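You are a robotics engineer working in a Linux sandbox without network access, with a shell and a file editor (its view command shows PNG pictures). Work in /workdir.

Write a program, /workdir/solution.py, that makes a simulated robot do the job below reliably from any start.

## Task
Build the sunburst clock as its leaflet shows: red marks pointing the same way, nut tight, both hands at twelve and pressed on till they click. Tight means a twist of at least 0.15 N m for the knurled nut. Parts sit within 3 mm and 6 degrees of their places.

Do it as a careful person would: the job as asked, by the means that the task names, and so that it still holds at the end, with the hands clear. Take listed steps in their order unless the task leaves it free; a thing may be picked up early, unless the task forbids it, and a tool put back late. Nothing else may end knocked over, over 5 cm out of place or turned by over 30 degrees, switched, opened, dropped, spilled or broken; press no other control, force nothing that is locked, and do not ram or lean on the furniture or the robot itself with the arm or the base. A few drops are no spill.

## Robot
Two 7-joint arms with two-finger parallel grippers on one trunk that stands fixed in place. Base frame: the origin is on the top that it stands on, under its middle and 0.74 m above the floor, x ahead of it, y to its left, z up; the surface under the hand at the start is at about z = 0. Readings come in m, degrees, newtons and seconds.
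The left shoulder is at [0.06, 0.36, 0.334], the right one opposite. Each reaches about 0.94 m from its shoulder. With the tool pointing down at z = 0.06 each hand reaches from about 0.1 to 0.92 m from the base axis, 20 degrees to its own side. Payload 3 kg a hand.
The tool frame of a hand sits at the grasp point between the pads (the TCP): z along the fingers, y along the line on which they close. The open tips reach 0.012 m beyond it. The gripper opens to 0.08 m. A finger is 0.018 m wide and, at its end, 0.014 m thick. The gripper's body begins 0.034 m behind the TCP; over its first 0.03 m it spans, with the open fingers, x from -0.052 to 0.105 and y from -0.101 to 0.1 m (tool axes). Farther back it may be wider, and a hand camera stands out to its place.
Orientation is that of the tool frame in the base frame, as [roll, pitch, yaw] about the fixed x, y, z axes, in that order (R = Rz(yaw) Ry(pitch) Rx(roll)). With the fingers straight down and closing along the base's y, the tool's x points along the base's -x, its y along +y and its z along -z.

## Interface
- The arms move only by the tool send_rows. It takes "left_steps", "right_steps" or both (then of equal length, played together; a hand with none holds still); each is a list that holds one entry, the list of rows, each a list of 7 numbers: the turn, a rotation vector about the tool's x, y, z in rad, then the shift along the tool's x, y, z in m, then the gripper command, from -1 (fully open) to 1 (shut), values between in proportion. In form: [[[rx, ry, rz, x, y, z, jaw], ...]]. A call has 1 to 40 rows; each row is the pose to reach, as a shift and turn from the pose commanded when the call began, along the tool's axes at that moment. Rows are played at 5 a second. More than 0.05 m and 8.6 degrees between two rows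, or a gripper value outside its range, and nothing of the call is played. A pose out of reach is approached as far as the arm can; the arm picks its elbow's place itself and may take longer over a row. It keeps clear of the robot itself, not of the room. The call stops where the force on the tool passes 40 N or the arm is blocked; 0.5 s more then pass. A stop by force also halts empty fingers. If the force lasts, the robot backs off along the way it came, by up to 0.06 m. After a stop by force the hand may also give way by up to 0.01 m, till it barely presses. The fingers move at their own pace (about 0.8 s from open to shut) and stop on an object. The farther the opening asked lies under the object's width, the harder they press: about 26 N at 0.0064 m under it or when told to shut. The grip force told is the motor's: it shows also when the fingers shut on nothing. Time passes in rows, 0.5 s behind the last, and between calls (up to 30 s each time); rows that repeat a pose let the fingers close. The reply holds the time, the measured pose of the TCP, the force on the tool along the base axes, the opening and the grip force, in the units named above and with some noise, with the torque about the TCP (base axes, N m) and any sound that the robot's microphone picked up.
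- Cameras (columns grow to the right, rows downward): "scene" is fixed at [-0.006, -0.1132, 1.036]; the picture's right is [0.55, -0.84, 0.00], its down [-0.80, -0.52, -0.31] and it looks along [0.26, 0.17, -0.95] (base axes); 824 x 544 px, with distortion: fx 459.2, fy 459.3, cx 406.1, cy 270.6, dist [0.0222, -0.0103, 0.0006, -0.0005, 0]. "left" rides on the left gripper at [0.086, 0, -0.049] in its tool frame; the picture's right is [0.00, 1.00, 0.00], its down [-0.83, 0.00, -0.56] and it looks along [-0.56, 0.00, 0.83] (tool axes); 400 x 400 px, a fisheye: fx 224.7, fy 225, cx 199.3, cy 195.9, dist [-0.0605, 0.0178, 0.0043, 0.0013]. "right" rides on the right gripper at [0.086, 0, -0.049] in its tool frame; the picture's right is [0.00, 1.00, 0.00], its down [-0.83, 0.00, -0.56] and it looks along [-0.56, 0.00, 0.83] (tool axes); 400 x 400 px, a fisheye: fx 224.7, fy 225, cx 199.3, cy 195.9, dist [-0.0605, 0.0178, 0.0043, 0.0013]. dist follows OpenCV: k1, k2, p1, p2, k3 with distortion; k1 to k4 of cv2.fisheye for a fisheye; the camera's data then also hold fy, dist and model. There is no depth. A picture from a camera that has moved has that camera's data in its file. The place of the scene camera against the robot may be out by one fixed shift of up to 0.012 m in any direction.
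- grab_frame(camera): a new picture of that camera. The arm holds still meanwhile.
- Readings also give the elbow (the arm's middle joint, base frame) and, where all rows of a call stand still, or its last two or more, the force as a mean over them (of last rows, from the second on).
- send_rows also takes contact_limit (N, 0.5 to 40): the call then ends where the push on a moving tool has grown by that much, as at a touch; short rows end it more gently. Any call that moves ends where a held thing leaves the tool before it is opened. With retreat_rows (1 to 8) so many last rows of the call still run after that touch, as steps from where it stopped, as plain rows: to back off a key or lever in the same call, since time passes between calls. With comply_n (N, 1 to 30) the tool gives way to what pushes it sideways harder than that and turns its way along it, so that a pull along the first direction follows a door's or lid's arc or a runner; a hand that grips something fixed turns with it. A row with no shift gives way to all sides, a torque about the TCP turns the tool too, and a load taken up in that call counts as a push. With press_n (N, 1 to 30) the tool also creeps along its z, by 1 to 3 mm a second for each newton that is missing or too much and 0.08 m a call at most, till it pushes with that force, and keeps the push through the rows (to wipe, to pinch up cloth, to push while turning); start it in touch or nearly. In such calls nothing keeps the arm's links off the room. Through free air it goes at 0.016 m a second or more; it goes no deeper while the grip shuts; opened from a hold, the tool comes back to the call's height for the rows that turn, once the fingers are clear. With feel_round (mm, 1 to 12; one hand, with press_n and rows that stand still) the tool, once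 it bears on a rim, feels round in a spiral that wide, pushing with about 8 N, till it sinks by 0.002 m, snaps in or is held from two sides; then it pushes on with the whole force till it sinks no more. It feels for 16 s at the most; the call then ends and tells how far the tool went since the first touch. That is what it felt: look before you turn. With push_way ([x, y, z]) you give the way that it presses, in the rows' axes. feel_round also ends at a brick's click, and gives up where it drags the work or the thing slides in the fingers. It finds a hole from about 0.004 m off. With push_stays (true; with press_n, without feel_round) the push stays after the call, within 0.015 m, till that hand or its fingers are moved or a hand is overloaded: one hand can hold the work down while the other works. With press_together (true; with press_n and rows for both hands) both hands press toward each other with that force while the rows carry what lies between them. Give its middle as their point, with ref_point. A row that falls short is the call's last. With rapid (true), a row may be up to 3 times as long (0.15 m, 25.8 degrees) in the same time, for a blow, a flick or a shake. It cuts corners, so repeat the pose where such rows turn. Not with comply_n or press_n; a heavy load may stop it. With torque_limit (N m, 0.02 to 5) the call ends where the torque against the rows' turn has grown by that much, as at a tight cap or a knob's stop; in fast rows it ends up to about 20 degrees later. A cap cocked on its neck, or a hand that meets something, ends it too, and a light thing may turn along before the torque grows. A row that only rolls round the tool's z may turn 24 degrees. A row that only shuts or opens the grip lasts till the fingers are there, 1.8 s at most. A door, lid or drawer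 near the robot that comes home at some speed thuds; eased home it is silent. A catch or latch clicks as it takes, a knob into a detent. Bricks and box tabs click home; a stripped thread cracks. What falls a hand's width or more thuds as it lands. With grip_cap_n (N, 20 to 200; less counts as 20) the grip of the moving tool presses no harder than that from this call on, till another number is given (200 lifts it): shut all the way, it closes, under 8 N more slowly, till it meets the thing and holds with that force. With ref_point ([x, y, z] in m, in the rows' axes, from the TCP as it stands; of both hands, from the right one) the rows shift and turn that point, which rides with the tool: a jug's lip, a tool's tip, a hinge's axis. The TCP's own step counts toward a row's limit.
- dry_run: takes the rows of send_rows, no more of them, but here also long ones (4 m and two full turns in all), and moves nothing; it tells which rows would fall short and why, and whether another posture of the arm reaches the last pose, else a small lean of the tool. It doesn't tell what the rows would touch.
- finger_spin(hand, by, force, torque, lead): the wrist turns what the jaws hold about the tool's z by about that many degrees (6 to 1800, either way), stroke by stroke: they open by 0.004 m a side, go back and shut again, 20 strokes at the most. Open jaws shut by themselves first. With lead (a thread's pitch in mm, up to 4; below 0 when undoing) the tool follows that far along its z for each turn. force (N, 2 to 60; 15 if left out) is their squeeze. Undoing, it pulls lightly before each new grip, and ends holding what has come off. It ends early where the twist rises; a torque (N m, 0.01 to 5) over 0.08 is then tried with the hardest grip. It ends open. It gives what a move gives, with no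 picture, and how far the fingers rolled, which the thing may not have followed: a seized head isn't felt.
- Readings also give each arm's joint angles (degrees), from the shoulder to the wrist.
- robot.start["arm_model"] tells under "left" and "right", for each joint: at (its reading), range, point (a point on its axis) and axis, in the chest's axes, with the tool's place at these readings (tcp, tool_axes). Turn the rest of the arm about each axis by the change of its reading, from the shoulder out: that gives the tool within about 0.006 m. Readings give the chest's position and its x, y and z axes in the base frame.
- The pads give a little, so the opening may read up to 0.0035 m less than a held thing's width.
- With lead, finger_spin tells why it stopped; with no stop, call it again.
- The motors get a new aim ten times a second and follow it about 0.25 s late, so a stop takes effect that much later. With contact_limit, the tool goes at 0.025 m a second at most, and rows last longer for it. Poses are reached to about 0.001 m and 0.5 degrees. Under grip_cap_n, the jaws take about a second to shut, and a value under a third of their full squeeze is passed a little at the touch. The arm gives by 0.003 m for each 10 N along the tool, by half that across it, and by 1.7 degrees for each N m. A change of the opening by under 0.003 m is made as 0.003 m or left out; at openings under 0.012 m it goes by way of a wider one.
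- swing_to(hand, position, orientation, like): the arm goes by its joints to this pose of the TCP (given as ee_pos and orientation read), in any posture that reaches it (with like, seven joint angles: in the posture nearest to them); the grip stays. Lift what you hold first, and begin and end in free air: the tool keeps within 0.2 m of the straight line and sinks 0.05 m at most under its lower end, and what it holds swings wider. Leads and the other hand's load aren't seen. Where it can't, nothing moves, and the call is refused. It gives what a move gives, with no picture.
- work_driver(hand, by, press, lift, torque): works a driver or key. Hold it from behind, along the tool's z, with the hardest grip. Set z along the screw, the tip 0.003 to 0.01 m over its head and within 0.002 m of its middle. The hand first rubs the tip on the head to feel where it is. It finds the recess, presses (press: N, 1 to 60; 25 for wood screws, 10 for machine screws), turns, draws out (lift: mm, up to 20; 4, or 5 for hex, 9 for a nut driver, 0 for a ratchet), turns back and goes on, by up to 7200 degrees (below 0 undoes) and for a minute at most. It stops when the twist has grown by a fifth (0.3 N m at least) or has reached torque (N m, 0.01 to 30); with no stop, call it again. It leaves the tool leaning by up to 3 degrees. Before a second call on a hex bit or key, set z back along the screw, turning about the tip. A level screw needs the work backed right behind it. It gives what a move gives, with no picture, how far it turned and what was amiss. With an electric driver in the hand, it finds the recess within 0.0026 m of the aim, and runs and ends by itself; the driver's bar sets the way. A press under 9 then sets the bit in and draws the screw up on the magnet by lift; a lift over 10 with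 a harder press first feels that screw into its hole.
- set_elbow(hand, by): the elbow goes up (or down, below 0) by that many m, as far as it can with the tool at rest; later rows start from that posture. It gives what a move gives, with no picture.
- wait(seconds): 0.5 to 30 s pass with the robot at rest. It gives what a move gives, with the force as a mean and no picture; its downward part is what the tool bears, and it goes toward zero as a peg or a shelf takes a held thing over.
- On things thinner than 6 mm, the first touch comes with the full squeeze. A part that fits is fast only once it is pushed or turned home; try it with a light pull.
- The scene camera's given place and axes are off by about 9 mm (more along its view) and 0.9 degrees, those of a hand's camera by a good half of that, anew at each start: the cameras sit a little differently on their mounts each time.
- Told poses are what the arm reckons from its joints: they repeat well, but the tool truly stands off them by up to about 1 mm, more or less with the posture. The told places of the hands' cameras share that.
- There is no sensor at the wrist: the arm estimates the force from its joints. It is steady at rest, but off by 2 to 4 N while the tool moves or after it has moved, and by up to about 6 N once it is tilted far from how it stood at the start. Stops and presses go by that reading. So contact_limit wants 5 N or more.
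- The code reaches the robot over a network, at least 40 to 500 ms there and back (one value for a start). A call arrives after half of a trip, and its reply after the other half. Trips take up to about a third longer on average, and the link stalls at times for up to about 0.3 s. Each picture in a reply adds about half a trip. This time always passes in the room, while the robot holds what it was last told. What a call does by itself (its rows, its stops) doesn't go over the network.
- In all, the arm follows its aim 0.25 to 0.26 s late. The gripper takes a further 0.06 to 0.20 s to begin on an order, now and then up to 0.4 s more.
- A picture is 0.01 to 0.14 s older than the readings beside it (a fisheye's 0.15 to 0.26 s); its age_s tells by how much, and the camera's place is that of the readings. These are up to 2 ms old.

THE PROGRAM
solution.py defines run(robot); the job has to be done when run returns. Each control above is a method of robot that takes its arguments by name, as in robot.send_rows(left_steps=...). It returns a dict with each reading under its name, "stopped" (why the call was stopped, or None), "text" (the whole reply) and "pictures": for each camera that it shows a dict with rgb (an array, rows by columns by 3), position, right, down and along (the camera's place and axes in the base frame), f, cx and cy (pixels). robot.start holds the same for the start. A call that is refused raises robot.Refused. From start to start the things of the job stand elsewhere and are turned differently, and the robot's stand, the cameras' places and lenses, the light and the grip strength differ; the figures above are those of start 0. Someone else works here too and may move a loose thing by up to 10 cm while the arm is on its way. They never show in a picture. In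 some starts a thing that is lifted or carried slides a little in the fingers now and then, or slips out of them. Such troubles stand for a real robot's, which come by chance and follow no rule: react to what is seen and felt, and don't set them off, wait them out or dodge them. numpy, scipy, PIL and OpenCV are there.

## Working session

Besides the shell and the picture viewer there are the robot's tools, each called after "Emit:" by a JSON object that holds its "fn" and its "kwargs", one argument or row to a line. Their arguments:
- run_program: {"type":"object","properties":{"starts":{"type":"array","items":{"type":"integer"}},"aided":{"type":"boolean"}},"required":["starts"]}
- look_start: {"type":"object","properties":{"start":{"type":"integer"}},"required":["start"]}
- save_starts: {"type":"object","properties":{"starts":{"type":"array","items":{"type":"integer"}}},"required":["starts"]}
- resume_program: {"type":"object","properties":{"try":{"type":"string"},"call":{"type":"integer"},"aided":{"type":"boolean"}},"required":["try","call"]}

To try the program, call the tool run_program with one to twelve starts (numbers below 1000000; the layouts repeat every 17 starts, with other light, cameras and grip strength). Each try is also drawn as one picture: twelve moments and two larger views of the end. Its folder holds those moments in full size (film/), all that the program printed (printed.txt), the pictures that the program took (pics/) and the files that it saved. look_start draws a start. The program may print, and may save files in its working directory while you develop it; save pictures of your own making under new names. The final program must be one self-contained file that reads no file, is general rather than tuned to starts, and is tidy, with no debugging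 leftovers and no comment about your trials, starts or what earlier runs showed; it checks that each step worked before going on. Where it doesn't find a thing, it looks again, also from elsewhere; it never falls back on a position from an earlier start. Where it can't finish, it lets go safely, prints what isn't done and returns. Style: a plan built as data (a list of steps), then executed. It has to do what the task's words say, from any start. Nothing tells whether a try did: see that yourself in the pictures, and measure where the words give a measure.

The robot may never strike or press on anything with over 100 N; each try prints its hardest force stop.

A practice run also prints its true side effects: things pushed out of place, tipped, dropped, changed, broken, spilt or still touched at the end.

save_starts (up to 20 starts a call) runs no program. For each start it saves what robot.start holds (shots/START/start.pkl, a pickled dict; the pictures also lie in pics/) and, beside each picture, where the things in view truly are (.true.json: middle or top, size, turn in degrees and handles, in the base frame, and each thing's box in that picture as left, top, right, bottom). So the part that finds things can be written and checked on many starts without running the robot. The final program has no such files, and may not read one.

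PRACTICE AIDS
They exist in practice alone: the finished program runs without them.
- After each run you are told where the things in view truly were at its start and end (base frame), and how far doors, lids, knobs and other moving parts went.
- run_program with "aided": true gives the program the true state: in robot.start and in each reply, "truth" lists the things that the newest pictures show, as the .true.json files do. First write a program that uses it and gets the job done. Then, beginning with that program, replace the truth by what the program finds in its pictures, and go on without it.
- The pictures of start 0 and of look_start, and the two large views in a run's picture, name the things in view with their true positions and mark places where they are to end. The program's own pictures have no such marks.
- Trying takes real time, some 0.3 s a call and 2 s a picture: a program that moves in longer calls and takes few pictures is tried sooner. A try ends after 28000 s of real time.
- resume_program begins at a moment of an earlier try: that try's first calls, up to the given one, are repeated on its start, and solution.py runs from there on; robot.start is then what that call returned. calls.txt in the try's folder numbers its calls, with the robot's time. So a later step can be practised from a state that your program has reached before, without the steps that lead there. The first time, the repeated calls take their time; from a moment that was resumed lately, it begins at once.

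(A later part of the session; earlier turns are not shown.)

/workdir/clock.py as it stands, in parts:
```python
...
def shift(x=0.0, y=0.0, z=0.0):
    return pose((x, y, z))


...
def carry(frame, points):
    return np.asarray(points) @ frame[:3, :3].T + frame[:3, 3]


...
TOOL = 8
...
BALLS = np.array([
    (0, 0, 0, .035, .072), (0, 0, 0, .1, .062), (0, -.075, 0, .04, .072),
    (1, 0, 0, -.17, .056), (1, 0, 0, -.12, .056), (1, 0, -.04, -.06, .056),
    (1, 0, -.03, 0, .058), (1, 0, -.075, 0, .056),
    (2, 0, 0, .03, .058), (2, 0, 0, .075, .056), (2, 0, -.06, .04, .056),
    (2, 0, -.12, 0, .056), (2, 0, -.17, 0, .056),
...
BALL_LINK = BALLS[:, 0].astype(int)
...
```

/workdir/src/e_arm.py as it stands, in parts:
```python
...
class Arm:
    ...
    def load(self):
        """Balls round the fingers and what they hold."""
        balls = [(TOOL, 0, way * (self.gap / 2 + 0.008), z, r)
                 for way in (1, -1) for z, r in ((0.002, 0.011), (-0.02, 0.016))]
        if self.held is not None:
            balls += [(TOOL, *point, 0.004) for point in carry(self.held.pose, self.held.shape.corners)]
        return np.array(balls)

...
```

```bash
cd /workdir/dev; cat > t9.py <<'EOF'
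from probe import *
from scipy.optimize import least_squares
D=[d for r in('018','019') for d in pickle.load(open(f'/workdir/runs/{r}_start5/guard.pkl','rb')) if d['row']>1 and 'body' in d['why'] and abs(d['target'][1])>.1]
H=BALLS[BALL_LINK==TOOL]; S=[]
for d in D:
    T=shift(*(d['u']*d['short']),0)@d['tool']; c=carry(T,H[:,1:4])-np.r_[d['target'],0]
    if (norm(c[:,:2],axis=1)-H[:,4]).min()<.13 or d['u'][0]<.3: S.append(c)
S=np.array(S); print(S.shape)
def gaps(B): return (norm(S[:,:,None]-B[:,:3],axis=3)-H[:,4,None]-B[:,3])
def mk(x): return np.array([(0,0,.025,x[0]),(0,0,.07,x[1]),(0,0,.115,x[2]),(x[3],0,x[4],x[5])])
r=least_squares(lambda x:gaps(mk(x)).min((1,2))*1e3,[.103,.103,.103,-.075,.05,.11],loss='cauchy',f_scale=2)
print(r.x*1e3); g=gaps(mk(r.x)); m=g.min((1,2))*1e3
print(np.percentile(m,[0,5,25,50,75,95,100]))
who=g.min(2).argmin(1)
for w in set(who): print(H[w,1:],np.percentile(m[who==w],[0,25,50,75,100]),(who==w).sum())
EOF
python3 t9.py
```

```text
(466, 13, 3)
[103.  106.5 104.5 132.7  -2.2  31.4]
[-26.9  -9.1  -3.2   0.3   4.1  11.2  22.6]
[ 0.  -0.1 -0.1  0. ] [-10.1  -1.6   0.6   4.2  22.6] 115
[ 0.  -0.1 -0.1  0. ] [-3.8 -1.4  0.5  2.9  8.2] 20
[ 0.   0.1 -0.1  0. ] [-13.8  -2.1   0.7   3.2  13.9] 123
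[ 0.   0.1 -0.1  0. ] [-4.4 -1.   3.2 11.3 21.9] 20
[-0.   0.  -0.1  0. ] [-3.8  2.6  5.9  8.8 11.9] 58
[ 0.1  0.  -0.1  0. ] [-26.9  -6.7  -3.5  -0.2  12.2] 130
```

```bash
cd /workdir; ls; wc -l src/*.py dev/*.py; cat dev/build.sh; cat src/a_*.py src/b_*.py
```

```text
__pycache__
clock.py
dev
pics
runs
shots
solution.py
src
start0
    76 src/a_geom.py
   162 src/b_shapes.py
   235 src/c_view.py
   238 src/d_kin.py
   138 src/e_arm.py
   245 src/f_bench.py
   228 src/g_grip.py
   278 src/h_job.py
    32 src/i_plan.py
    48 dev/cal1.py
     7 dev/data.py
    24 dev/g1.py
    12 dev/g2.py
    45 dev/geo.py
    49 dev/kin.py
    44 dev/kin0.py
    49 dev/lib.py
    16 dev/mont.py
    12 dev/mount.py
    49 dev/probe.py
    26 dev/probe2.py
    31 dev/probe3.py
    41 dev/pv.py
    53 dev/reach.py
     7 dev/sh1.py
     9 dev/show.py
    17 dev/show_fits.py
    73 dev/spy.py
    13 dev/t1.py
    35 dev/t2.py
    12 dev/t3.py
    16 dev/t4.py
    11 dev/t5.py
    20 dev/t6.py
    12 dev/t7.py
    16 dev/t8.py
    15 dev/t9.py
    15 dev/t_kin.py
    17 dev/tri.py
    60 dev/vis.py
  2486 total
#!/bin/bash
cat /workdir/src/[a-z]_*.py > /workdir/clock.py
"""Builds the sunburst clock: rays, dial, nut and hands, in the order of its leaflet.

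Every part is found by matching its known outline against the pictures of the hand
cameras, which are first calibrated on the clock back. Lengths are in m, angles in degrees.
"""
from collections import namedtuple
from itertools import chain, combinations_with_replacement, islice, product

import cv2
import numpy as np
from numpy.linalg import inv, norm
from scipy.spatial.transform import Rotation

MM = 0.001
SIDES = ("right", "left")


class Setback(Exception):
    """A step did not work out as planned; it may be tried again."""


# ---------------------------------------------------------------- poses

def pose(position=(0, 0, 0), axes=np.eye(3)):
    result = np.eye(4)
    result[:3, :3], result[:3, 3] = axes, position
    return result


def turn(axis, degrees):
    return pose(axes=Rotation.from_euler(axis, degrees, degrees=True).as_matrix())


def shift(x=0.0, y=0.0, z=0.0):
    return pose((x, y, z))


def twist(vector):
    """The pose of a shift (first three numbers) and a rotation vector (last three, rad)."""
    return pose(vector[:3], Rotation.from_rotvec(vector[3:]).as_matrix())


def untwist(frame):
    return np.r_[frame[:3, 3], Rotation.from_matrix(frame[:3, :3]).as_rotvec()]


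def carry(frame, points):
    return np.asarray(points) @ frame[:3, :3].T + frame[:3, 3]


def heading(frame):
    return np.degrees(np.arctan2(frame[1, 0], frame[0, 0]))


def lean(frame):
    return np.degrees(np.arccos(np.clip(frame[2, 2], -1, 1)))


def angle_of(frame):
    return np.degrees(norm(untwist(frame)[3:]))


def wrap(degrees):
    return (degrees + 180) % 360 - 180


def level(frame, z):
    """The same place and heading, lying flat at height z."""
    return shift(frame[0, 3], frame[1, 3], z) @ turn("z", heading(frame))


def downward(yaw=0.0, tilt=0.0):
    """Fingers down with the camera looking toward yaw; a positive tilt raises the camera."""
    return turn("z", yaw) @ turn("y", 180 + tilt)


# ---------------------------------------------------------------- the parts' shapes

# Weights on log(red, green, blue) that are higher inside an outline than outside it.
TONES = {"gold": (0.5, 0.45, -0.8), "red": (1.0, -1.0, 0.0), "teal": (-0.9, 0.7, 0.2),
         "brown": (1.6, -3.25, 1.6), "grey": (-1.0, -0.2, 0.9), "dark": (-0.4, -0.3, -0.1),
         "black": (-0.55, -0.2, 0.35), "paper": (-0.9, 0.0, 1.4)}
ALWAYS, NEAR, FAR = 0, 1, -1
CELL = 0.5 * MM

# Short pieces of outline, three points each, with the inside on their left.
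Edges = namedtuple("Edges", "points tangents bulge facing tone")


def circle(radius, x=0.0, y=0.0):
    angles = np.linspace(0, 2 * np.pi, 181)
    return np.c_[x + radius * np.cos(angles), y + radius * np.sin(angles)]


def mirrored(*half):
    """A closed outline from its left half, given from the front to the rear."""
    left = np.array(half, float)
    return np.vstack([left, left[::-1] * [1, -1], left[:1]])


def spun(outline, degrees):
    return np.asarray(outline, float) @ turn("z", degrees)[:2, :2].T


class Shape:
    """A part's outlines and heights, drawn in mm. Its x axis is the way that it points."""

    def __init__(self, name, pitch, reach, symmetry=1):
        self.name, self.pitch, self.symmetry = name, pitch, symmetry
        self.reach = reach * MM
        self.edges = None
        self.tops = np.zeros((int(2 * self.reach / CELL) + 1,) * 2, np.float32)
        self.corners = np.zeros((0, 3))

    def line(self, path, z, tone, facing=ALWAYS, bulge=0.0):
        path = np.c_[np.asarray(path, float), np.broadcast_to(z, len(path))]
        lengths = np.r_[0, norm(np.diff(path, axis=0), axis=1).cumsum()]
        count = max(round(lengths[-1] / self.pitch), 10 if np.allclose(path[0], path[-1]) else 2)
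        marks = (np.arange(3 * count) + 0.5) / (3 * count) * lengths[-1]

        def along(where):
            return np.stack([np.interp(where, lengths, axis) for axis in path.T], 1).reshape(count, 3, 3)

        tangents = along(marks + lengths[-1] / count / 6) - along(marks - lengths[-1] / count / 6)
        tangents /= norm(tangents, axis=2, keepdims=True)
        keep = (tangents[:, 0] * tangents[:, 2]).sum(1) > 0.85
        new = Edges(along(marks)[keep] * MM, tangents[keep],
                    *(np.full(keep.sum(), value) for value in (bulge * MM, facing, tone)))
        self.edges = new if self.edges is None else Edges(*map(np.concatenate, zip(self.edges, new)))

    def fill(self, outline, top):
        cells = (np.asarray(outline) * MM + self.reach) / CELL
        cv2.fillPoly(self.tops, [np.round(cells * 16).astype(np.int32)], top * MM, shift=4)
        self.corners = np.vstack([self.corners, np.c_[outline, np.zeros(len(outline))][::1 + len(outline) // 12] * MM])

    def prism(self, outline, bottom, top, tone):
        self.line(outline, top, tone, FAR)
        self.line(outline, bottom, tone, NEAR)
        self.fill(outline, top)

    def top_at(self, points):
        cells = np.round((points[..., :2] + self.reach) / CELL).astype(int).clip(0, len(self.tops) - 1)
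        return self.tops[cells[..., 1], cells[..., 0]]

    def hides(self, points, eye):
        """Which of these points, given in the part's frame, lie behind it when seen from the eye."""
        sight = (eye - points) / np.maximum(eye[2] - points[:, 2:], 1e-3)
        low = np.maximum(-points[:, 2:], 0) + 0.6 * MM
        rises = low + np.linspace(0, 1, 24) ** 1.5 * np.maximum(self.tops.max() - points[:, 2:] - low, 0)
        probes = points[:, None] + sight[:, None] * rises[..., None]
        return (probes[..., 2] < self.top_at(probes)).any(1)


def back_shape():
    shape = Shape("clock back", 5, 146)
    shape.line(circle(58.2), 18, "grey", FAR)
    for outline in (circle(100.4), circle(90.8)[::-1]):
        shape.line(outline, 18, "gold", FAR)
        shape.line(outline, 14.5, "gold", NEAR)
    for way in (1, -1):
        shape.line([(140, 1.8 * way), (100, 31.3 * way)][::way], 17.5, "red")
    shape.fill(mirrored((142, 0), (100, 31)), 18)
    for angle in range(30, 360, 60):
        shape.line(spun(circle(0.01, 132.8), angle), 13.5, "gold", bulge=6.8)
        shape.fill(spun(circle(6.8, 132.8), angle), 10)
        for span, way in product(((62, 87), (103, 122)), (1, -1)):
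            shape.line(spun([(x, 0) for x in span[::way]], angle), 13.5, "gold", bulge=1.75)
    for radius, top in ((58, 18), (7, 28), (4, 38), (2.5, 48), (1.5, 56)):
        shape.fill(circle(radius), top)
    return shape


def ray_shape(name, tip, tone):
    """Its origin is at its widest place."""
    shape = Shape(name, 4, 76)
    shape.prism(mirrored((tip, 4.5), (0, 13.4), (-60, 7.5)), 0, 8, tone)
    for x in (-48, 7):
        shape.line(circle(2.6, x), 8, "dark")
    return shape


def dial_shape():
    shape = Shape("dial", 4, 60)
    shape.line(circle(55), 10.6, "gold", FAR, bulge=2)
    shape.line(circle(57), 0, "gold", NEAR)
    shape.line(circle(53)[::-1], 3, "gold", NEAR)
    shape.line(mirrored((49.5, 0), (34, 8.3)), 3, "red")
    for angle, way in product(range(30, 360, 30), (1, -1)):
        shape.line(spun([(40, -way), (49, -way)][::way], angle), 3, "dark")
    shape.fill(circle(57), 13)
    shape.fill(circle(53), 3)
    return shape


def nut_shape():
    shape = Shape("nut", 3, 16, symmetry=360)
    shape.prism(circle(12.85), 0, 7.8, "gold")
    shape.line(circle(4.1), 8.4, "dark")
    return shape


def hand_shape(name, tip, waist, root, hole):
    shape = Shape(name, 2, 53)
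    blade = mirrored((tip, 0), waist, (6, root))
    for side in (blade[:3], blade[3:6]):
        shape.line(side, 0.5, "black")
    shape.fill(blade, 1)
    shape.prism(circle(5.9)[12:-12], 0, 8.8, "black")
    shape.line(circle(hole), 9, "dark")
    return shape


def leaflet_shape():
    """Its origin is the middle of its foot, and it leans along x."""
    shape = Shape("leaflet", 12, 215)
    shape.line([(0, 210), (0, -210)], 0, "paper")
    run = 1 / np.tan(np.radians(LEAFLET_SLOPE))
    for way in (1, -1):
        heights = np.array([4.0, 100])[::way]
        shape.line([(z * run, -210 * way) for z in heights], heights, "paper")
    return shape


LEAFLET_WIDTH, LEAFLET_HEIGHT, LEAFLET_SLOPE = 0.42, 0.265, 62.0
BACK, DIAL, NUT, LEAFLET = back_shape(), dial_shape(), nut_shape(), leaflet_shape()
BROWN_RAY = ray_shape("long brown ray", 72, "brown")
TEAL_RAY = ray_shape("short teal ray", 44, "teal")
HOUR_HAND = hand_shape("hour hand", 34.8, (21, 5.0), 2.4, 2.5)
MINUTE_HAND = hand_shape("minute hand", 50.5, (31, 3.45), 2.2, 1.55)


class Thing:
    """A part and where it is."""

    def __init__(self, shape, where, quality=1.0):
        self.shape, self.pose, self.quality = shape, where, quality
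```

```bash
cd /workdir; cat src/d_*.py src/e_*.py
```

```text
# ---------------------------------------------------------------- the arms' build

# Modified DH rows (a, d, alpha) of the right arm; the left arm is its mirror image.
LINKS = [(0, 0.333, 0), (0, 0, -90), (0, 0.316, 90), (0.0825, 0, 90),
         (-0.0825, 0.384, -90), (0, 0, 90), (0.088, 0, 90)]
LINK_STARTS = [shift(a) @ turn("x", alpha) @ shift(z=d) for a, d, alpha in LINKS]
JOINT_SIGN = np.array([1, 1, 1, -1, 1, -1, 1])
JOINT_ZERO = np.array([0, 0, 0, 0, 0, 180, 45])
JOINT_RANGE = np.array([[-164, 164], [-99, 99], [-164, 164], [6, 174],
                        [-164, 164], [-33, 179], [-209, 119]])
FLANGE = shift(z=0.2072) @ turn("z", 135)
MIRROR = {"right": np.eye(4), "left": np.diag([1.0, -1, 1, 1])}
ROOT = {side: MIRROR[side] @ shift(0.06, -0.36, 0.001) for side in SIDES}
TIP = 0.012
TOOL = 8

# Balls that cover an arm: link (8 is the tool), centre in that link's frame, radius.
BALLS = np.array([
    (0, 0, 0, .035, .072), (0, 0, 0, .1, .062), (0, -.075, 0, .04, .072),
    (1, 0, 0, -.17, .056), (1, 0, 0, -.12, .056), (1, 0, -.04, -.06, .056),
    (1, 0, -.03, 0, .058), (1, 0, -.075, 0, .056),
    (2, 0, 0, .03, .058), (2, 0, 0, .075, .056), (2, 0, -.06, .04, .056),
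    (2, 0, -.12, 0, .056), (2, 0, -.17, 0, .056),
    (3, 0, 0, -.1, .057), (3, .04, .03, -.04, .055), (3, .08, .06, 0, .054),
    (4, 0, 0, .06, .054), (4, -.04, .03, .03, .054), (4, -.08, .095, 0, .057),
    (5, 0, 0, -.22, .057), (5, 0, .045, -.18, .045), (5, 0, .075, -.13, .035),
    (5, 0, .085, -.07, .035), (5, 0, .08, 0, .05), (5, 0, .03, 0, .05),
    (6, 0, 0, .009, .05), (6, .045, 0, 0, .047), (6, .088, .04, 0, .045), (6, .088, 0, 0, .045),
    (7, 0, 0, .07, .045), (7, .04, .04, .085, .03),
    *[(TOOL, 0, y, z, .029) for y in (-.074, -.037, 0, .037, .074) for z in (-.063, -.085)],
    (TOOL, -.028, 0, -.07, .024), (TOOL, .055, 0, -.085, .02), (TOOL, .089, 0, -.055, .021)])
BALL_LINK = BALLS[:, 0].astype(int)
# How much room the robot's own guard wants round each link.
GUARD = np.array([0.039, 0.023, 0.026, 0.023, 0.023, 0.023, 0.023, 0.023, 0.023])[BALL_LINK]
SELF_PAIRS = np.array([(a, b) for a, b in product(range(len(BALLS)), repeat=2)
                       if (BALL_LINK[a] <= 2 and BALL_LINK[b] >= 5)
                       or (BALL_LINK[a] == 5 and BALL_LINK[b] == TOOL)]).T
# The trunk between the arms: its pole, its bracket and its foot.
TRUNK = np.array([*[(0.013 - 0.235 * z, 0, z, 0.022) for z in np.arange(0.14, 1.0, 0.025)],
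                  *[(x, 0, 0.12, 0.032) for x in (-0.09, -0.05, -0.01, 0.035)],
                  (-0.01, 0, 0.025, 0.058), (-0.01, 0, 0.065, 0.058)])


def link(joint, degrees):
    angle = np.radians(JOINT_SIGN[joint] * np.asarray(degrees, float) + JOINT_ZERO[joint])
    spin = np.zeros(angle.shape + (4, 4))
    spin[..., 0, 0] = spin[..., 1, 1] = np.cos(angle)
    spin[..., 1, 0], spin[..., 0, 1] = np.sin(angle), -np.sin(angle)
    spin[..., 2, 2] = spin[..., 3, 3] = 1
    return LINK_STARTS[joint] @ spin


def link_frames(side, postures):
    """The frames of the base, the seven links and the tool, for each posture."""
    postures = np.asarray(postures, float)
    frames = [np.broadcast_to(ROOT[side], postures.shape[:-1] + (4, 4))]
    for joint in range(7):
        frames.append(frames[-1] @ link(joint, postures[..., joint]))
    frames.append(frames[-1] @ FLANGE @ MIRROR[side])
    return np.stack(frames, -3)


def tool_of(side, postures):
    return link_frames(side, postures)[..., TOOL, :, :]


def ball_centres(frames, balls=BALLS):
    owners = frames[..., balls[:, 0].astype(int), :3, :]
    return np.einsum("...ij,...j->...i", owners[..., :3], balls[:, 1:4]) + owners[..., 3]


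def range_left(postures):
    return np.minimum(postures - JOINT_RANGE[:, 0], JOINT_RANGE[:, 1] - postures)


def postures_for(side, tool):
    """The postures that put the tool at this pose, sampled along the last joint."""
    q7 = np.arange(*JOINT_RANGE[6], 2.0)
    wrist = inv(ROOT[side]) @ tool @ MIRROR[side] @ inv(FLANGE) @ inv(link(6, q7))
    reach = np.array([0, 0, LINKS[0][1]]) - wrist[:, :3, 3]
    upper, offset, fore = LINKS[2][1], LINKS[3][0], LINKS[4][1]
    a, b = np.hypot(upper, offset), np.hypot(fore, offset)
    bend = (a * a + b * b - (reach ** 2).sum(1)) / (2 * a * b)
    q4 = 180 - np.degrees(np.arccos(np.clip(bend, -1, 1))
                          - np.arctan2(offset, upper) - np.arctan2(offset, fore))
    in_forearm = inv(link(3, q4) @ link(4, 0 * q7))[:, :3] @ [0, 0, -upper, 1]
    in_wrist = np.einsum("nij,ni->nj", wrist[:, :3, :3], reach)
    cone = in_forearm[:, 2] / np.hypot(in_wrist[:, 0], in_wrist[:, 1])
    found = []
    for wrist_way, shoulder_way in product((1, -1), repeat=2):
        q6 = np.arctan2(in_wrist[:, 0], in_wrist[:, 1]) + wrist_way * np.arccos(np.clip(cone, -1, 1))
        q6 = 90 + wrap(90 - np.degrees(q6))
        turned = np.einsum("nij,nj->ni", link(5, q6)[:, :3, :3], in_wrist)
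        q5 = wrap(np.degrees(np.arctan2(in_forearm[:, 1], in_forearm[:, 0])
                             - np.arctan2(turned[:, 1], turned[:, 0])))
        axes = shoulder_way * (wrist @ inv(link(3, q4) @ link(4, q5) @ link(5, q6)))
        q1 = np.degrees(np.arctan2(axes[:, 1, 2], axes[:, 0, 2]))
        q2 = shoulder_way * np.degrees(np.arccos(np.clip(shoulder_way * axes[:, 2, 2], -1, 1)))
        q3 = np.degrees(np.arctan2(axes[:, 2, 1], -axes[:, 2, 0]))
        found.append(np.stack([q1, q2, q3, q4, q5, q6, q7], 1)[(abs(bend) < 1) & (abs(cone) < 1)])
    found = np.vstack(found)
    return found[range_left(found).min(1) > 0] if len(found) else found


def follow(side, postures, tool):
    """The postures after moving the tool to a pose nearby with the least joint motion."""
    handed = JOINT_SIGN * MIRROR[side][1, 1]
    for _ in range(3):
        frames = link_frames(side, postures)
        now = frames[:, TOOL]
        axes = frames[:, 1:8, :3, 2] * handed[:, None]
        levers = now[:, None, :3, 3] - frames[:, 1:8, :3, 3]
        rates = np.concatenate([np.cross(axes, levers), axes], 2)
        error = np.c_[tool[:3, 3] - now[:, :3, 3],
                      Rotation.from_matrix(tool[:3, :3] @ now[:, :3, :3].transpose(0, 2, 1)).as_rotvec()]
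        weights = np.linalg.solve(rates.transpose(0, 2, 1) @ rates + 1e-6 * np.eye(6), error[..., None])
        postures = postures + np.degrees(rates @ weights)[..., 0]
    return postures


def between(start, goal, step, swivel=8.0):
    """Poses on the straight way from start (left out) to goal."""
    spin = untwist(inv(start) @ goal)[3:]
    way = goal[:3, 3] - start[:3, 3]
    count = int(np.ceil(max(norm(way) / step, np.degrees(norm(spin)) / swivel, 1)))
    return [pose(start[:3, 3] + way * k / count,
                 start[:3, :3] @ Rotation.from_rotvec(spin * k / count).as_matrix())
            for k in range(1, count + 1)]


# ---------------------------------------------------------------- keeping clear

MARGIN = 0.006
TRAVEL_HEIGHT = 0.062
WALL_BEHIND_LEAFLET = 0.21
CLUTTER_HEIGHT = 0.085


class Room:
    """What the arms have to keep clear of: each other, the trunk, the leaflet, the table's load."""

    def __init__(self):
        self.postures = {}
        self.leaflet = None
        self.clock = None
        self.clutter = None

    def clearance(self, side, postures, load=np.zeros((0, 5)), floor=0.0):
        """The smallest gap in each posture; the load's balls have to stay above the floor."""
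        balls = np.vstack([BALLS, load])
        centres, radii = ball_centres(link_frames(side, postures), balls), balls[:, 4]
        a, b = SELF_PAIRS
        own = norm(centres[:, a] - centres[:, b], axis=2) - radii[a] - radii[b] - GUARD[a]
        moving = balls[:, 0] >= 2
        is_load = (np.arange(len(balls)) >= len(BALLS))[moving]
        centres, radii, links = centres[:, moving], radii[moving], balls[moving, 0]

        other = SIDES[1 - SIDES.index(side)]
        fixed = np.vstack([TRUNK, np.c_[ball_centres(link_frames(other, self.postures[other])), BALLS[:, 4] + GUARD]])
        squares = (centres ** 2).sum(2)[..., None] - 2 * centres @ fixed[:, :3].T + (fixed[:, :3] ** 2).sum(1)
        gaps = [(np.sqrt(np.maximum(squares, 0)) - fixed[:, 3]).min(2)]

        z = centres[..., 2]
        gaps.append(z - np.where(is_load, floor - MARGIN, np.where(links <= 4, 0.2, max(floor - MARGIN, 0.02))))
        if self.leaflet is None:
            gaps.append(np.maximum(z - LEAFLET_HEIGHT, 0.38 - centres[..., 0]))
        else:
            x, y, _ = np.moveaxis(carry(inv(self.leaflet), centres), -1, 0)
            slope = np.radians(LEAFLET_SLOPE)
            ahead = np.maximum(z * np.cos(slope) - x * np.sin(slope), z - LEAFLET_HEIGHT)
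            gaps.append(np.maximum(ahead, abs(y) - LEAFLET_WIDTH / 2) - 0.006)
            gaps.append(WALL_BEHIND_LEAFLET - x)
        if self.clutter is not None:
            gaps.append(np.maximum(z - CLUTTER_HEIGHT, -carry(inv(self.clutter), centres)[..., 0]))
        if self.clock is not None:
            off_axis = norm(centres[..., :2] - self.clock[:2, 3], axis=2)
            for radius, height in ((0.06, 0.036), (0.004, 0.053)):
                gaps.append(np.where(is_load, 1.0, np.maximum(off_axis - radius, z - height)))
        return np.minimum((np.min(gaps, 0) - radii).min(1), own.min(1))

    def best_posture(self, side, tools, near, load=np.zeros((0, 5))):
        """Cost and posture at the last of these poses, from which rows lead back through the others."""
        postures = postures_for(side, tools[0])
        cost = np.zeros(len(postures))
        stops = [tools[0]] + [p for a, b in zip(tools, tools[1:]) for p in between(a, b, 0.035, 15.0)]
        for tool in stops:
            if len(postures):
                postures = follow(side, postures, tool)
                keep = range_left(postures).min(1) > 2
                postures, cost = postures[keep], cost[keep]
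            if not len(postures):
                return np.inf, None
            gap = self.clearance(side, postures, load)
            elbow = link_frames(side, postures)[:, 4, 2, 3]
            strain = (2 * np.exp(-range_left(postures) / 7).sum(1) + 3 * np.exp(-gap / 0.015)
                      + 30 * np.maximum(0.62 - elbow, 0) ** 2 + (postures[:, 4] / 120) ** 2)
            postures, cost = postures[gap > MARGIN], np.maximum(cost, strain)[gap > MARGIN]
        if not len(postures):
            return np.inf, None
        cost = cost + ((postures[:, [0, 2]] - [20, 10]) ** 2).sum(1) / 110 ** 2 + norm(postures - near, axis=1) / 500
        return cost.min(), postures[cost.argmin()]

    def passable(self, side, route, load):
        """Whether the joints can go straight from posture to posture, at a safe height."""
        steps = np.vstack([np.linspace(a, b, 2 + int(abs(b - a).max() / 3)) for a, b in zip(route, route[1:])])
        gaps = self.clearance(side, steps, load, TRAVEL_HEIGHT)
        from_start, from_goal = (abs(steps - steps[end]).max(1) for end in (0, -1))
        needed = np.minimum(np.minimum(gaps[0] + from_start * 4e-4, gaps[-1] + from_goal * 4e-4) - 0.002, 0.018)
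        return bool((gaps > needed).all() and tool_of(side, steps)[:, 2, 2].max() < -0.45)

    def route(self, side, goal, load, chance):
        """Postures that lead to the goal, or None."""
        start = self.postures[side]

        def raised(posture, by):
            tool = tool_of(side, posture)
            for stop in between(tool, shift(z=by) @ tool, 0.04):
                posture = follow(side, posture[None], stop)[0]
            return np.clip(posture, *(JOINT_RANGE + [3, -3]).T)

        def detours():
            yield []
            middle = (start + goal) / 2
            for by in (0.04, 0.1, 0.18):
                yield [raised(middle, by)]
                yield [raised(start, by), raised(goal, by)]
            for spread in np.linspace(8, 40, 150):
                aside = chance.normal(0, spread, 7) * [1, 0.4, 1, 0.6, 0.6, 0.6, 1.5]
                ends = np.clip([start + aside, middle + aside, goal + aside], *(JOINT_RANGE + [8, -8]).T)
                yield [ends[1]]
                yield [ends[0], ends[2]]

        for stops in detours():
            if self.passable(side, [start, *stops, goal], load):
                return [*stops, goal]
        return None


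# ---------------------------------------------------------------- one arm

OPEN = 0.08
GIVE = 0.3 * MM
# Out of the way to the side, with the shoulder's bulges turned different ways.
PARKED = np.array([[-50.0, -25, 0, 130, 0, 75, -45], [5, -10, -65, 125, -10, 60, -45],
                   [45, -10, -105, 122, -11, 56, -45], [-100, -15, 35, 125, 9, 68, -45]])


class Arm:
    """One arm with its gripper and camera. Its poses are kept in the frame of that camera's data."""

    def __init__(self, robot, side, room):
        self.robot, self.side, self.room = robot, side, room
        self.mount = Mount()
        self.chance = np.random.default_rng(0)
        self.offsets = []
        self.jaw = OPEN
        self.held, self.held_gap = None, 0.0
        self.clicks = 0
        self.read(robot.start)

    def read(self, reply, aim=None):
        """Takes in a reply. The pose last aimed at is kept for as long as the tool follows it."""
        name = self.side + "_"
        self.reading = np.array(reply[name + "ee_pos"])
        self.tool = pose(self.reading + (np.mean(self.offsets[-8:], 0) if self.offsets else 0),
                         Rotation.from_euler("xyz", reply[name + "orientation"], degrees=True).as_matrix())
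        self.aim = aim if aim is not None and self.at(aim) and not reply["stopped"] else self.tool
        self.gap = reply[name + "finger_gap"]
        self.force = np.array(reply[name + "force"])
        self.torque = reply[name + "ft_torque"][2]
        self.room.postures[self.side] = np.array(reply[name + "joint angles"])
        self.reply = reply
        self.clicks += any(line.startswith("heard") and ("snap" in line or "click" in line)
                           for line in reply["text"].splitlines())
        return reply

    def at(self, goal, within=1.1 * MM):
        return norm(self.tool[:3, 3] - goal[:3, 3]) < within and angle_of(inv(self.tool) @ goal) < within / MM

    @property
    def posture(self):
        return self.room.postures[self.side]

    def load(self):
        """Balls round the fingers and what they hold."""
        balls = [(TOOL, 0, way * (self.gap / 2 + 0.008), z, r)
                 for way in (1, -1) for z, r in ((0.002, 0.011), (-0.02, 0.016))]
        if self.held is not None:
            balls += [(TOOL, *point, 0.004) for point in carry(self.held.pose, self.held.shape.corners)]
        return np.array(balls)

    def look(self):
        self.rows([np.eye(4)])
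        picture = self.robot.grab_frame(camera=self.side)["pictures"][self.side]
        view = View(picture, self.mount, self.gap, self.held)
        self.offsets.append(view.tool[:3, 3] - self.reading)
        self.tool = view.tool
        return view

    def rows(self, steps, **options):
        """Plays steps that are given in the tool's frame; returns why they were stopped, or None."""
        jaw = float(np.clip(1 - 2 * self.jaw / OPEN, -1, 1))
        rows = [[*map(float, untwist(step)[[3, 4, 5, 0, 1, 2]]), jaw] for step in steps]
        try:
            reply = self.robot.send_rows(**{self.side + "_steps": [rows]}, **options)
        except self.robot.Refused as refusal:
            raise Setback(f"the {self.side} arm refused a move ({refusal})")
        return self.read(reply, None if "press_n" in options else self.aim @ steps[-1])["stopped"]

    def glide(self, goal, step=0.025, **options):
        """Moves the tool straight toward the goal; returns why it stopped, or None."""
        stops = between(self.aim, goal, step)
        for first in range(0, len(stops), 40):
            stopped = self.rows([inv(self.aim) @ stop for stop in stops[first:first + 40]], **options)
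            if stopped:
                return stopped
        return None

    def move(self, goal, step=0.025, **options):
        """A straight move through free air."""
        for _ in range(3):
            stopped = self.glide(goal, step, **options)
            if self.at(goal):
                return
        if not self.at(goal, 2.5 * MM):
            raise Setback(f"the {self.side} arm did not get there ({stopped or 'out of reach'})")

    def rise(self, by, step=0.025):
        return self.glide(shift(z=by) @ self.aim, step)

    def withdraw(self):
        """Rises straight up, out of whatever the fingers are among."""
        lowest = (carry(self.tool, self.load()[:, 1:4])[:, 2] - self.load()[:, 4]).min()
        if lowest < TRAVEL_HEIGHT:
            self.rise(TRAVEL_HEIGHT + 0.005 - lowest, 0.012)

    def press(self, force, steps=(np.eye(4),) * 4, **options):
        """Pushes straight down with this force while the steps are played."""
        return self.rows(steps, press_n=force, push_way=(-self.tool[2, :3]).tolist(), **options)

    def ease(self):
        """Takes back the push that is left after pressing."""
        self.rise(np.clip(self.force[2], 0, 40) * GIVE)

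    def set_jaw(self, gap):
        self.jaw = gap
        self.rows([np.eye(4)] * 3)

    def swing(self, goal):
        """Takes the arm by its joints to a posture, on a way that keeps clear of everything."""
        route = self.room.route(self.side, goal, self.load(), self.chance)
        if route is None:
            raise Setback(f"the {self.side} arm found no free way")
        for start, end in zip([self.posture, *route], route):
            for posture in np.linspace(start, end, 2 + int((abs(end - start) / [50, 40, 50, 40, 90, 50, 170]).max()))[1:]:
                tool = tool_of(self.side, posture)
                try:
                    reply = self.read(self.robot.swing_to(
                        hand=self.side, position=tool[:3, 3].tolist(), like=posture.tolist(),
                        orientation=Rotation.from_matrix(tool[:3, :3]).as_euler("xyz", degrees=True).tolist()))
                except self.robot.Refused as refusal:
                    raise Setback(f"the {self.side} arm refused a swing ({refusal})")
                if reply["stopped"]:
                    raise Setback(f"the {self.side} arm was stopped ({reply['stopped']})")

    def swing_to(self, tool):
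        _, posture = self.room.best_posture(self.side, [tool], self.posture, self.load())
        if posture is None:
            raise Setback(f"the {self.side} arm cannot stand there")
        self.swing(posture)

    def park(self, posture=PARKED[0]):
        if abs(self.posture - posture)[:6].max() > 12:
            self.swing(np.r_[posture[:6], np.clip(self.posture[6], -140, 50)])
```

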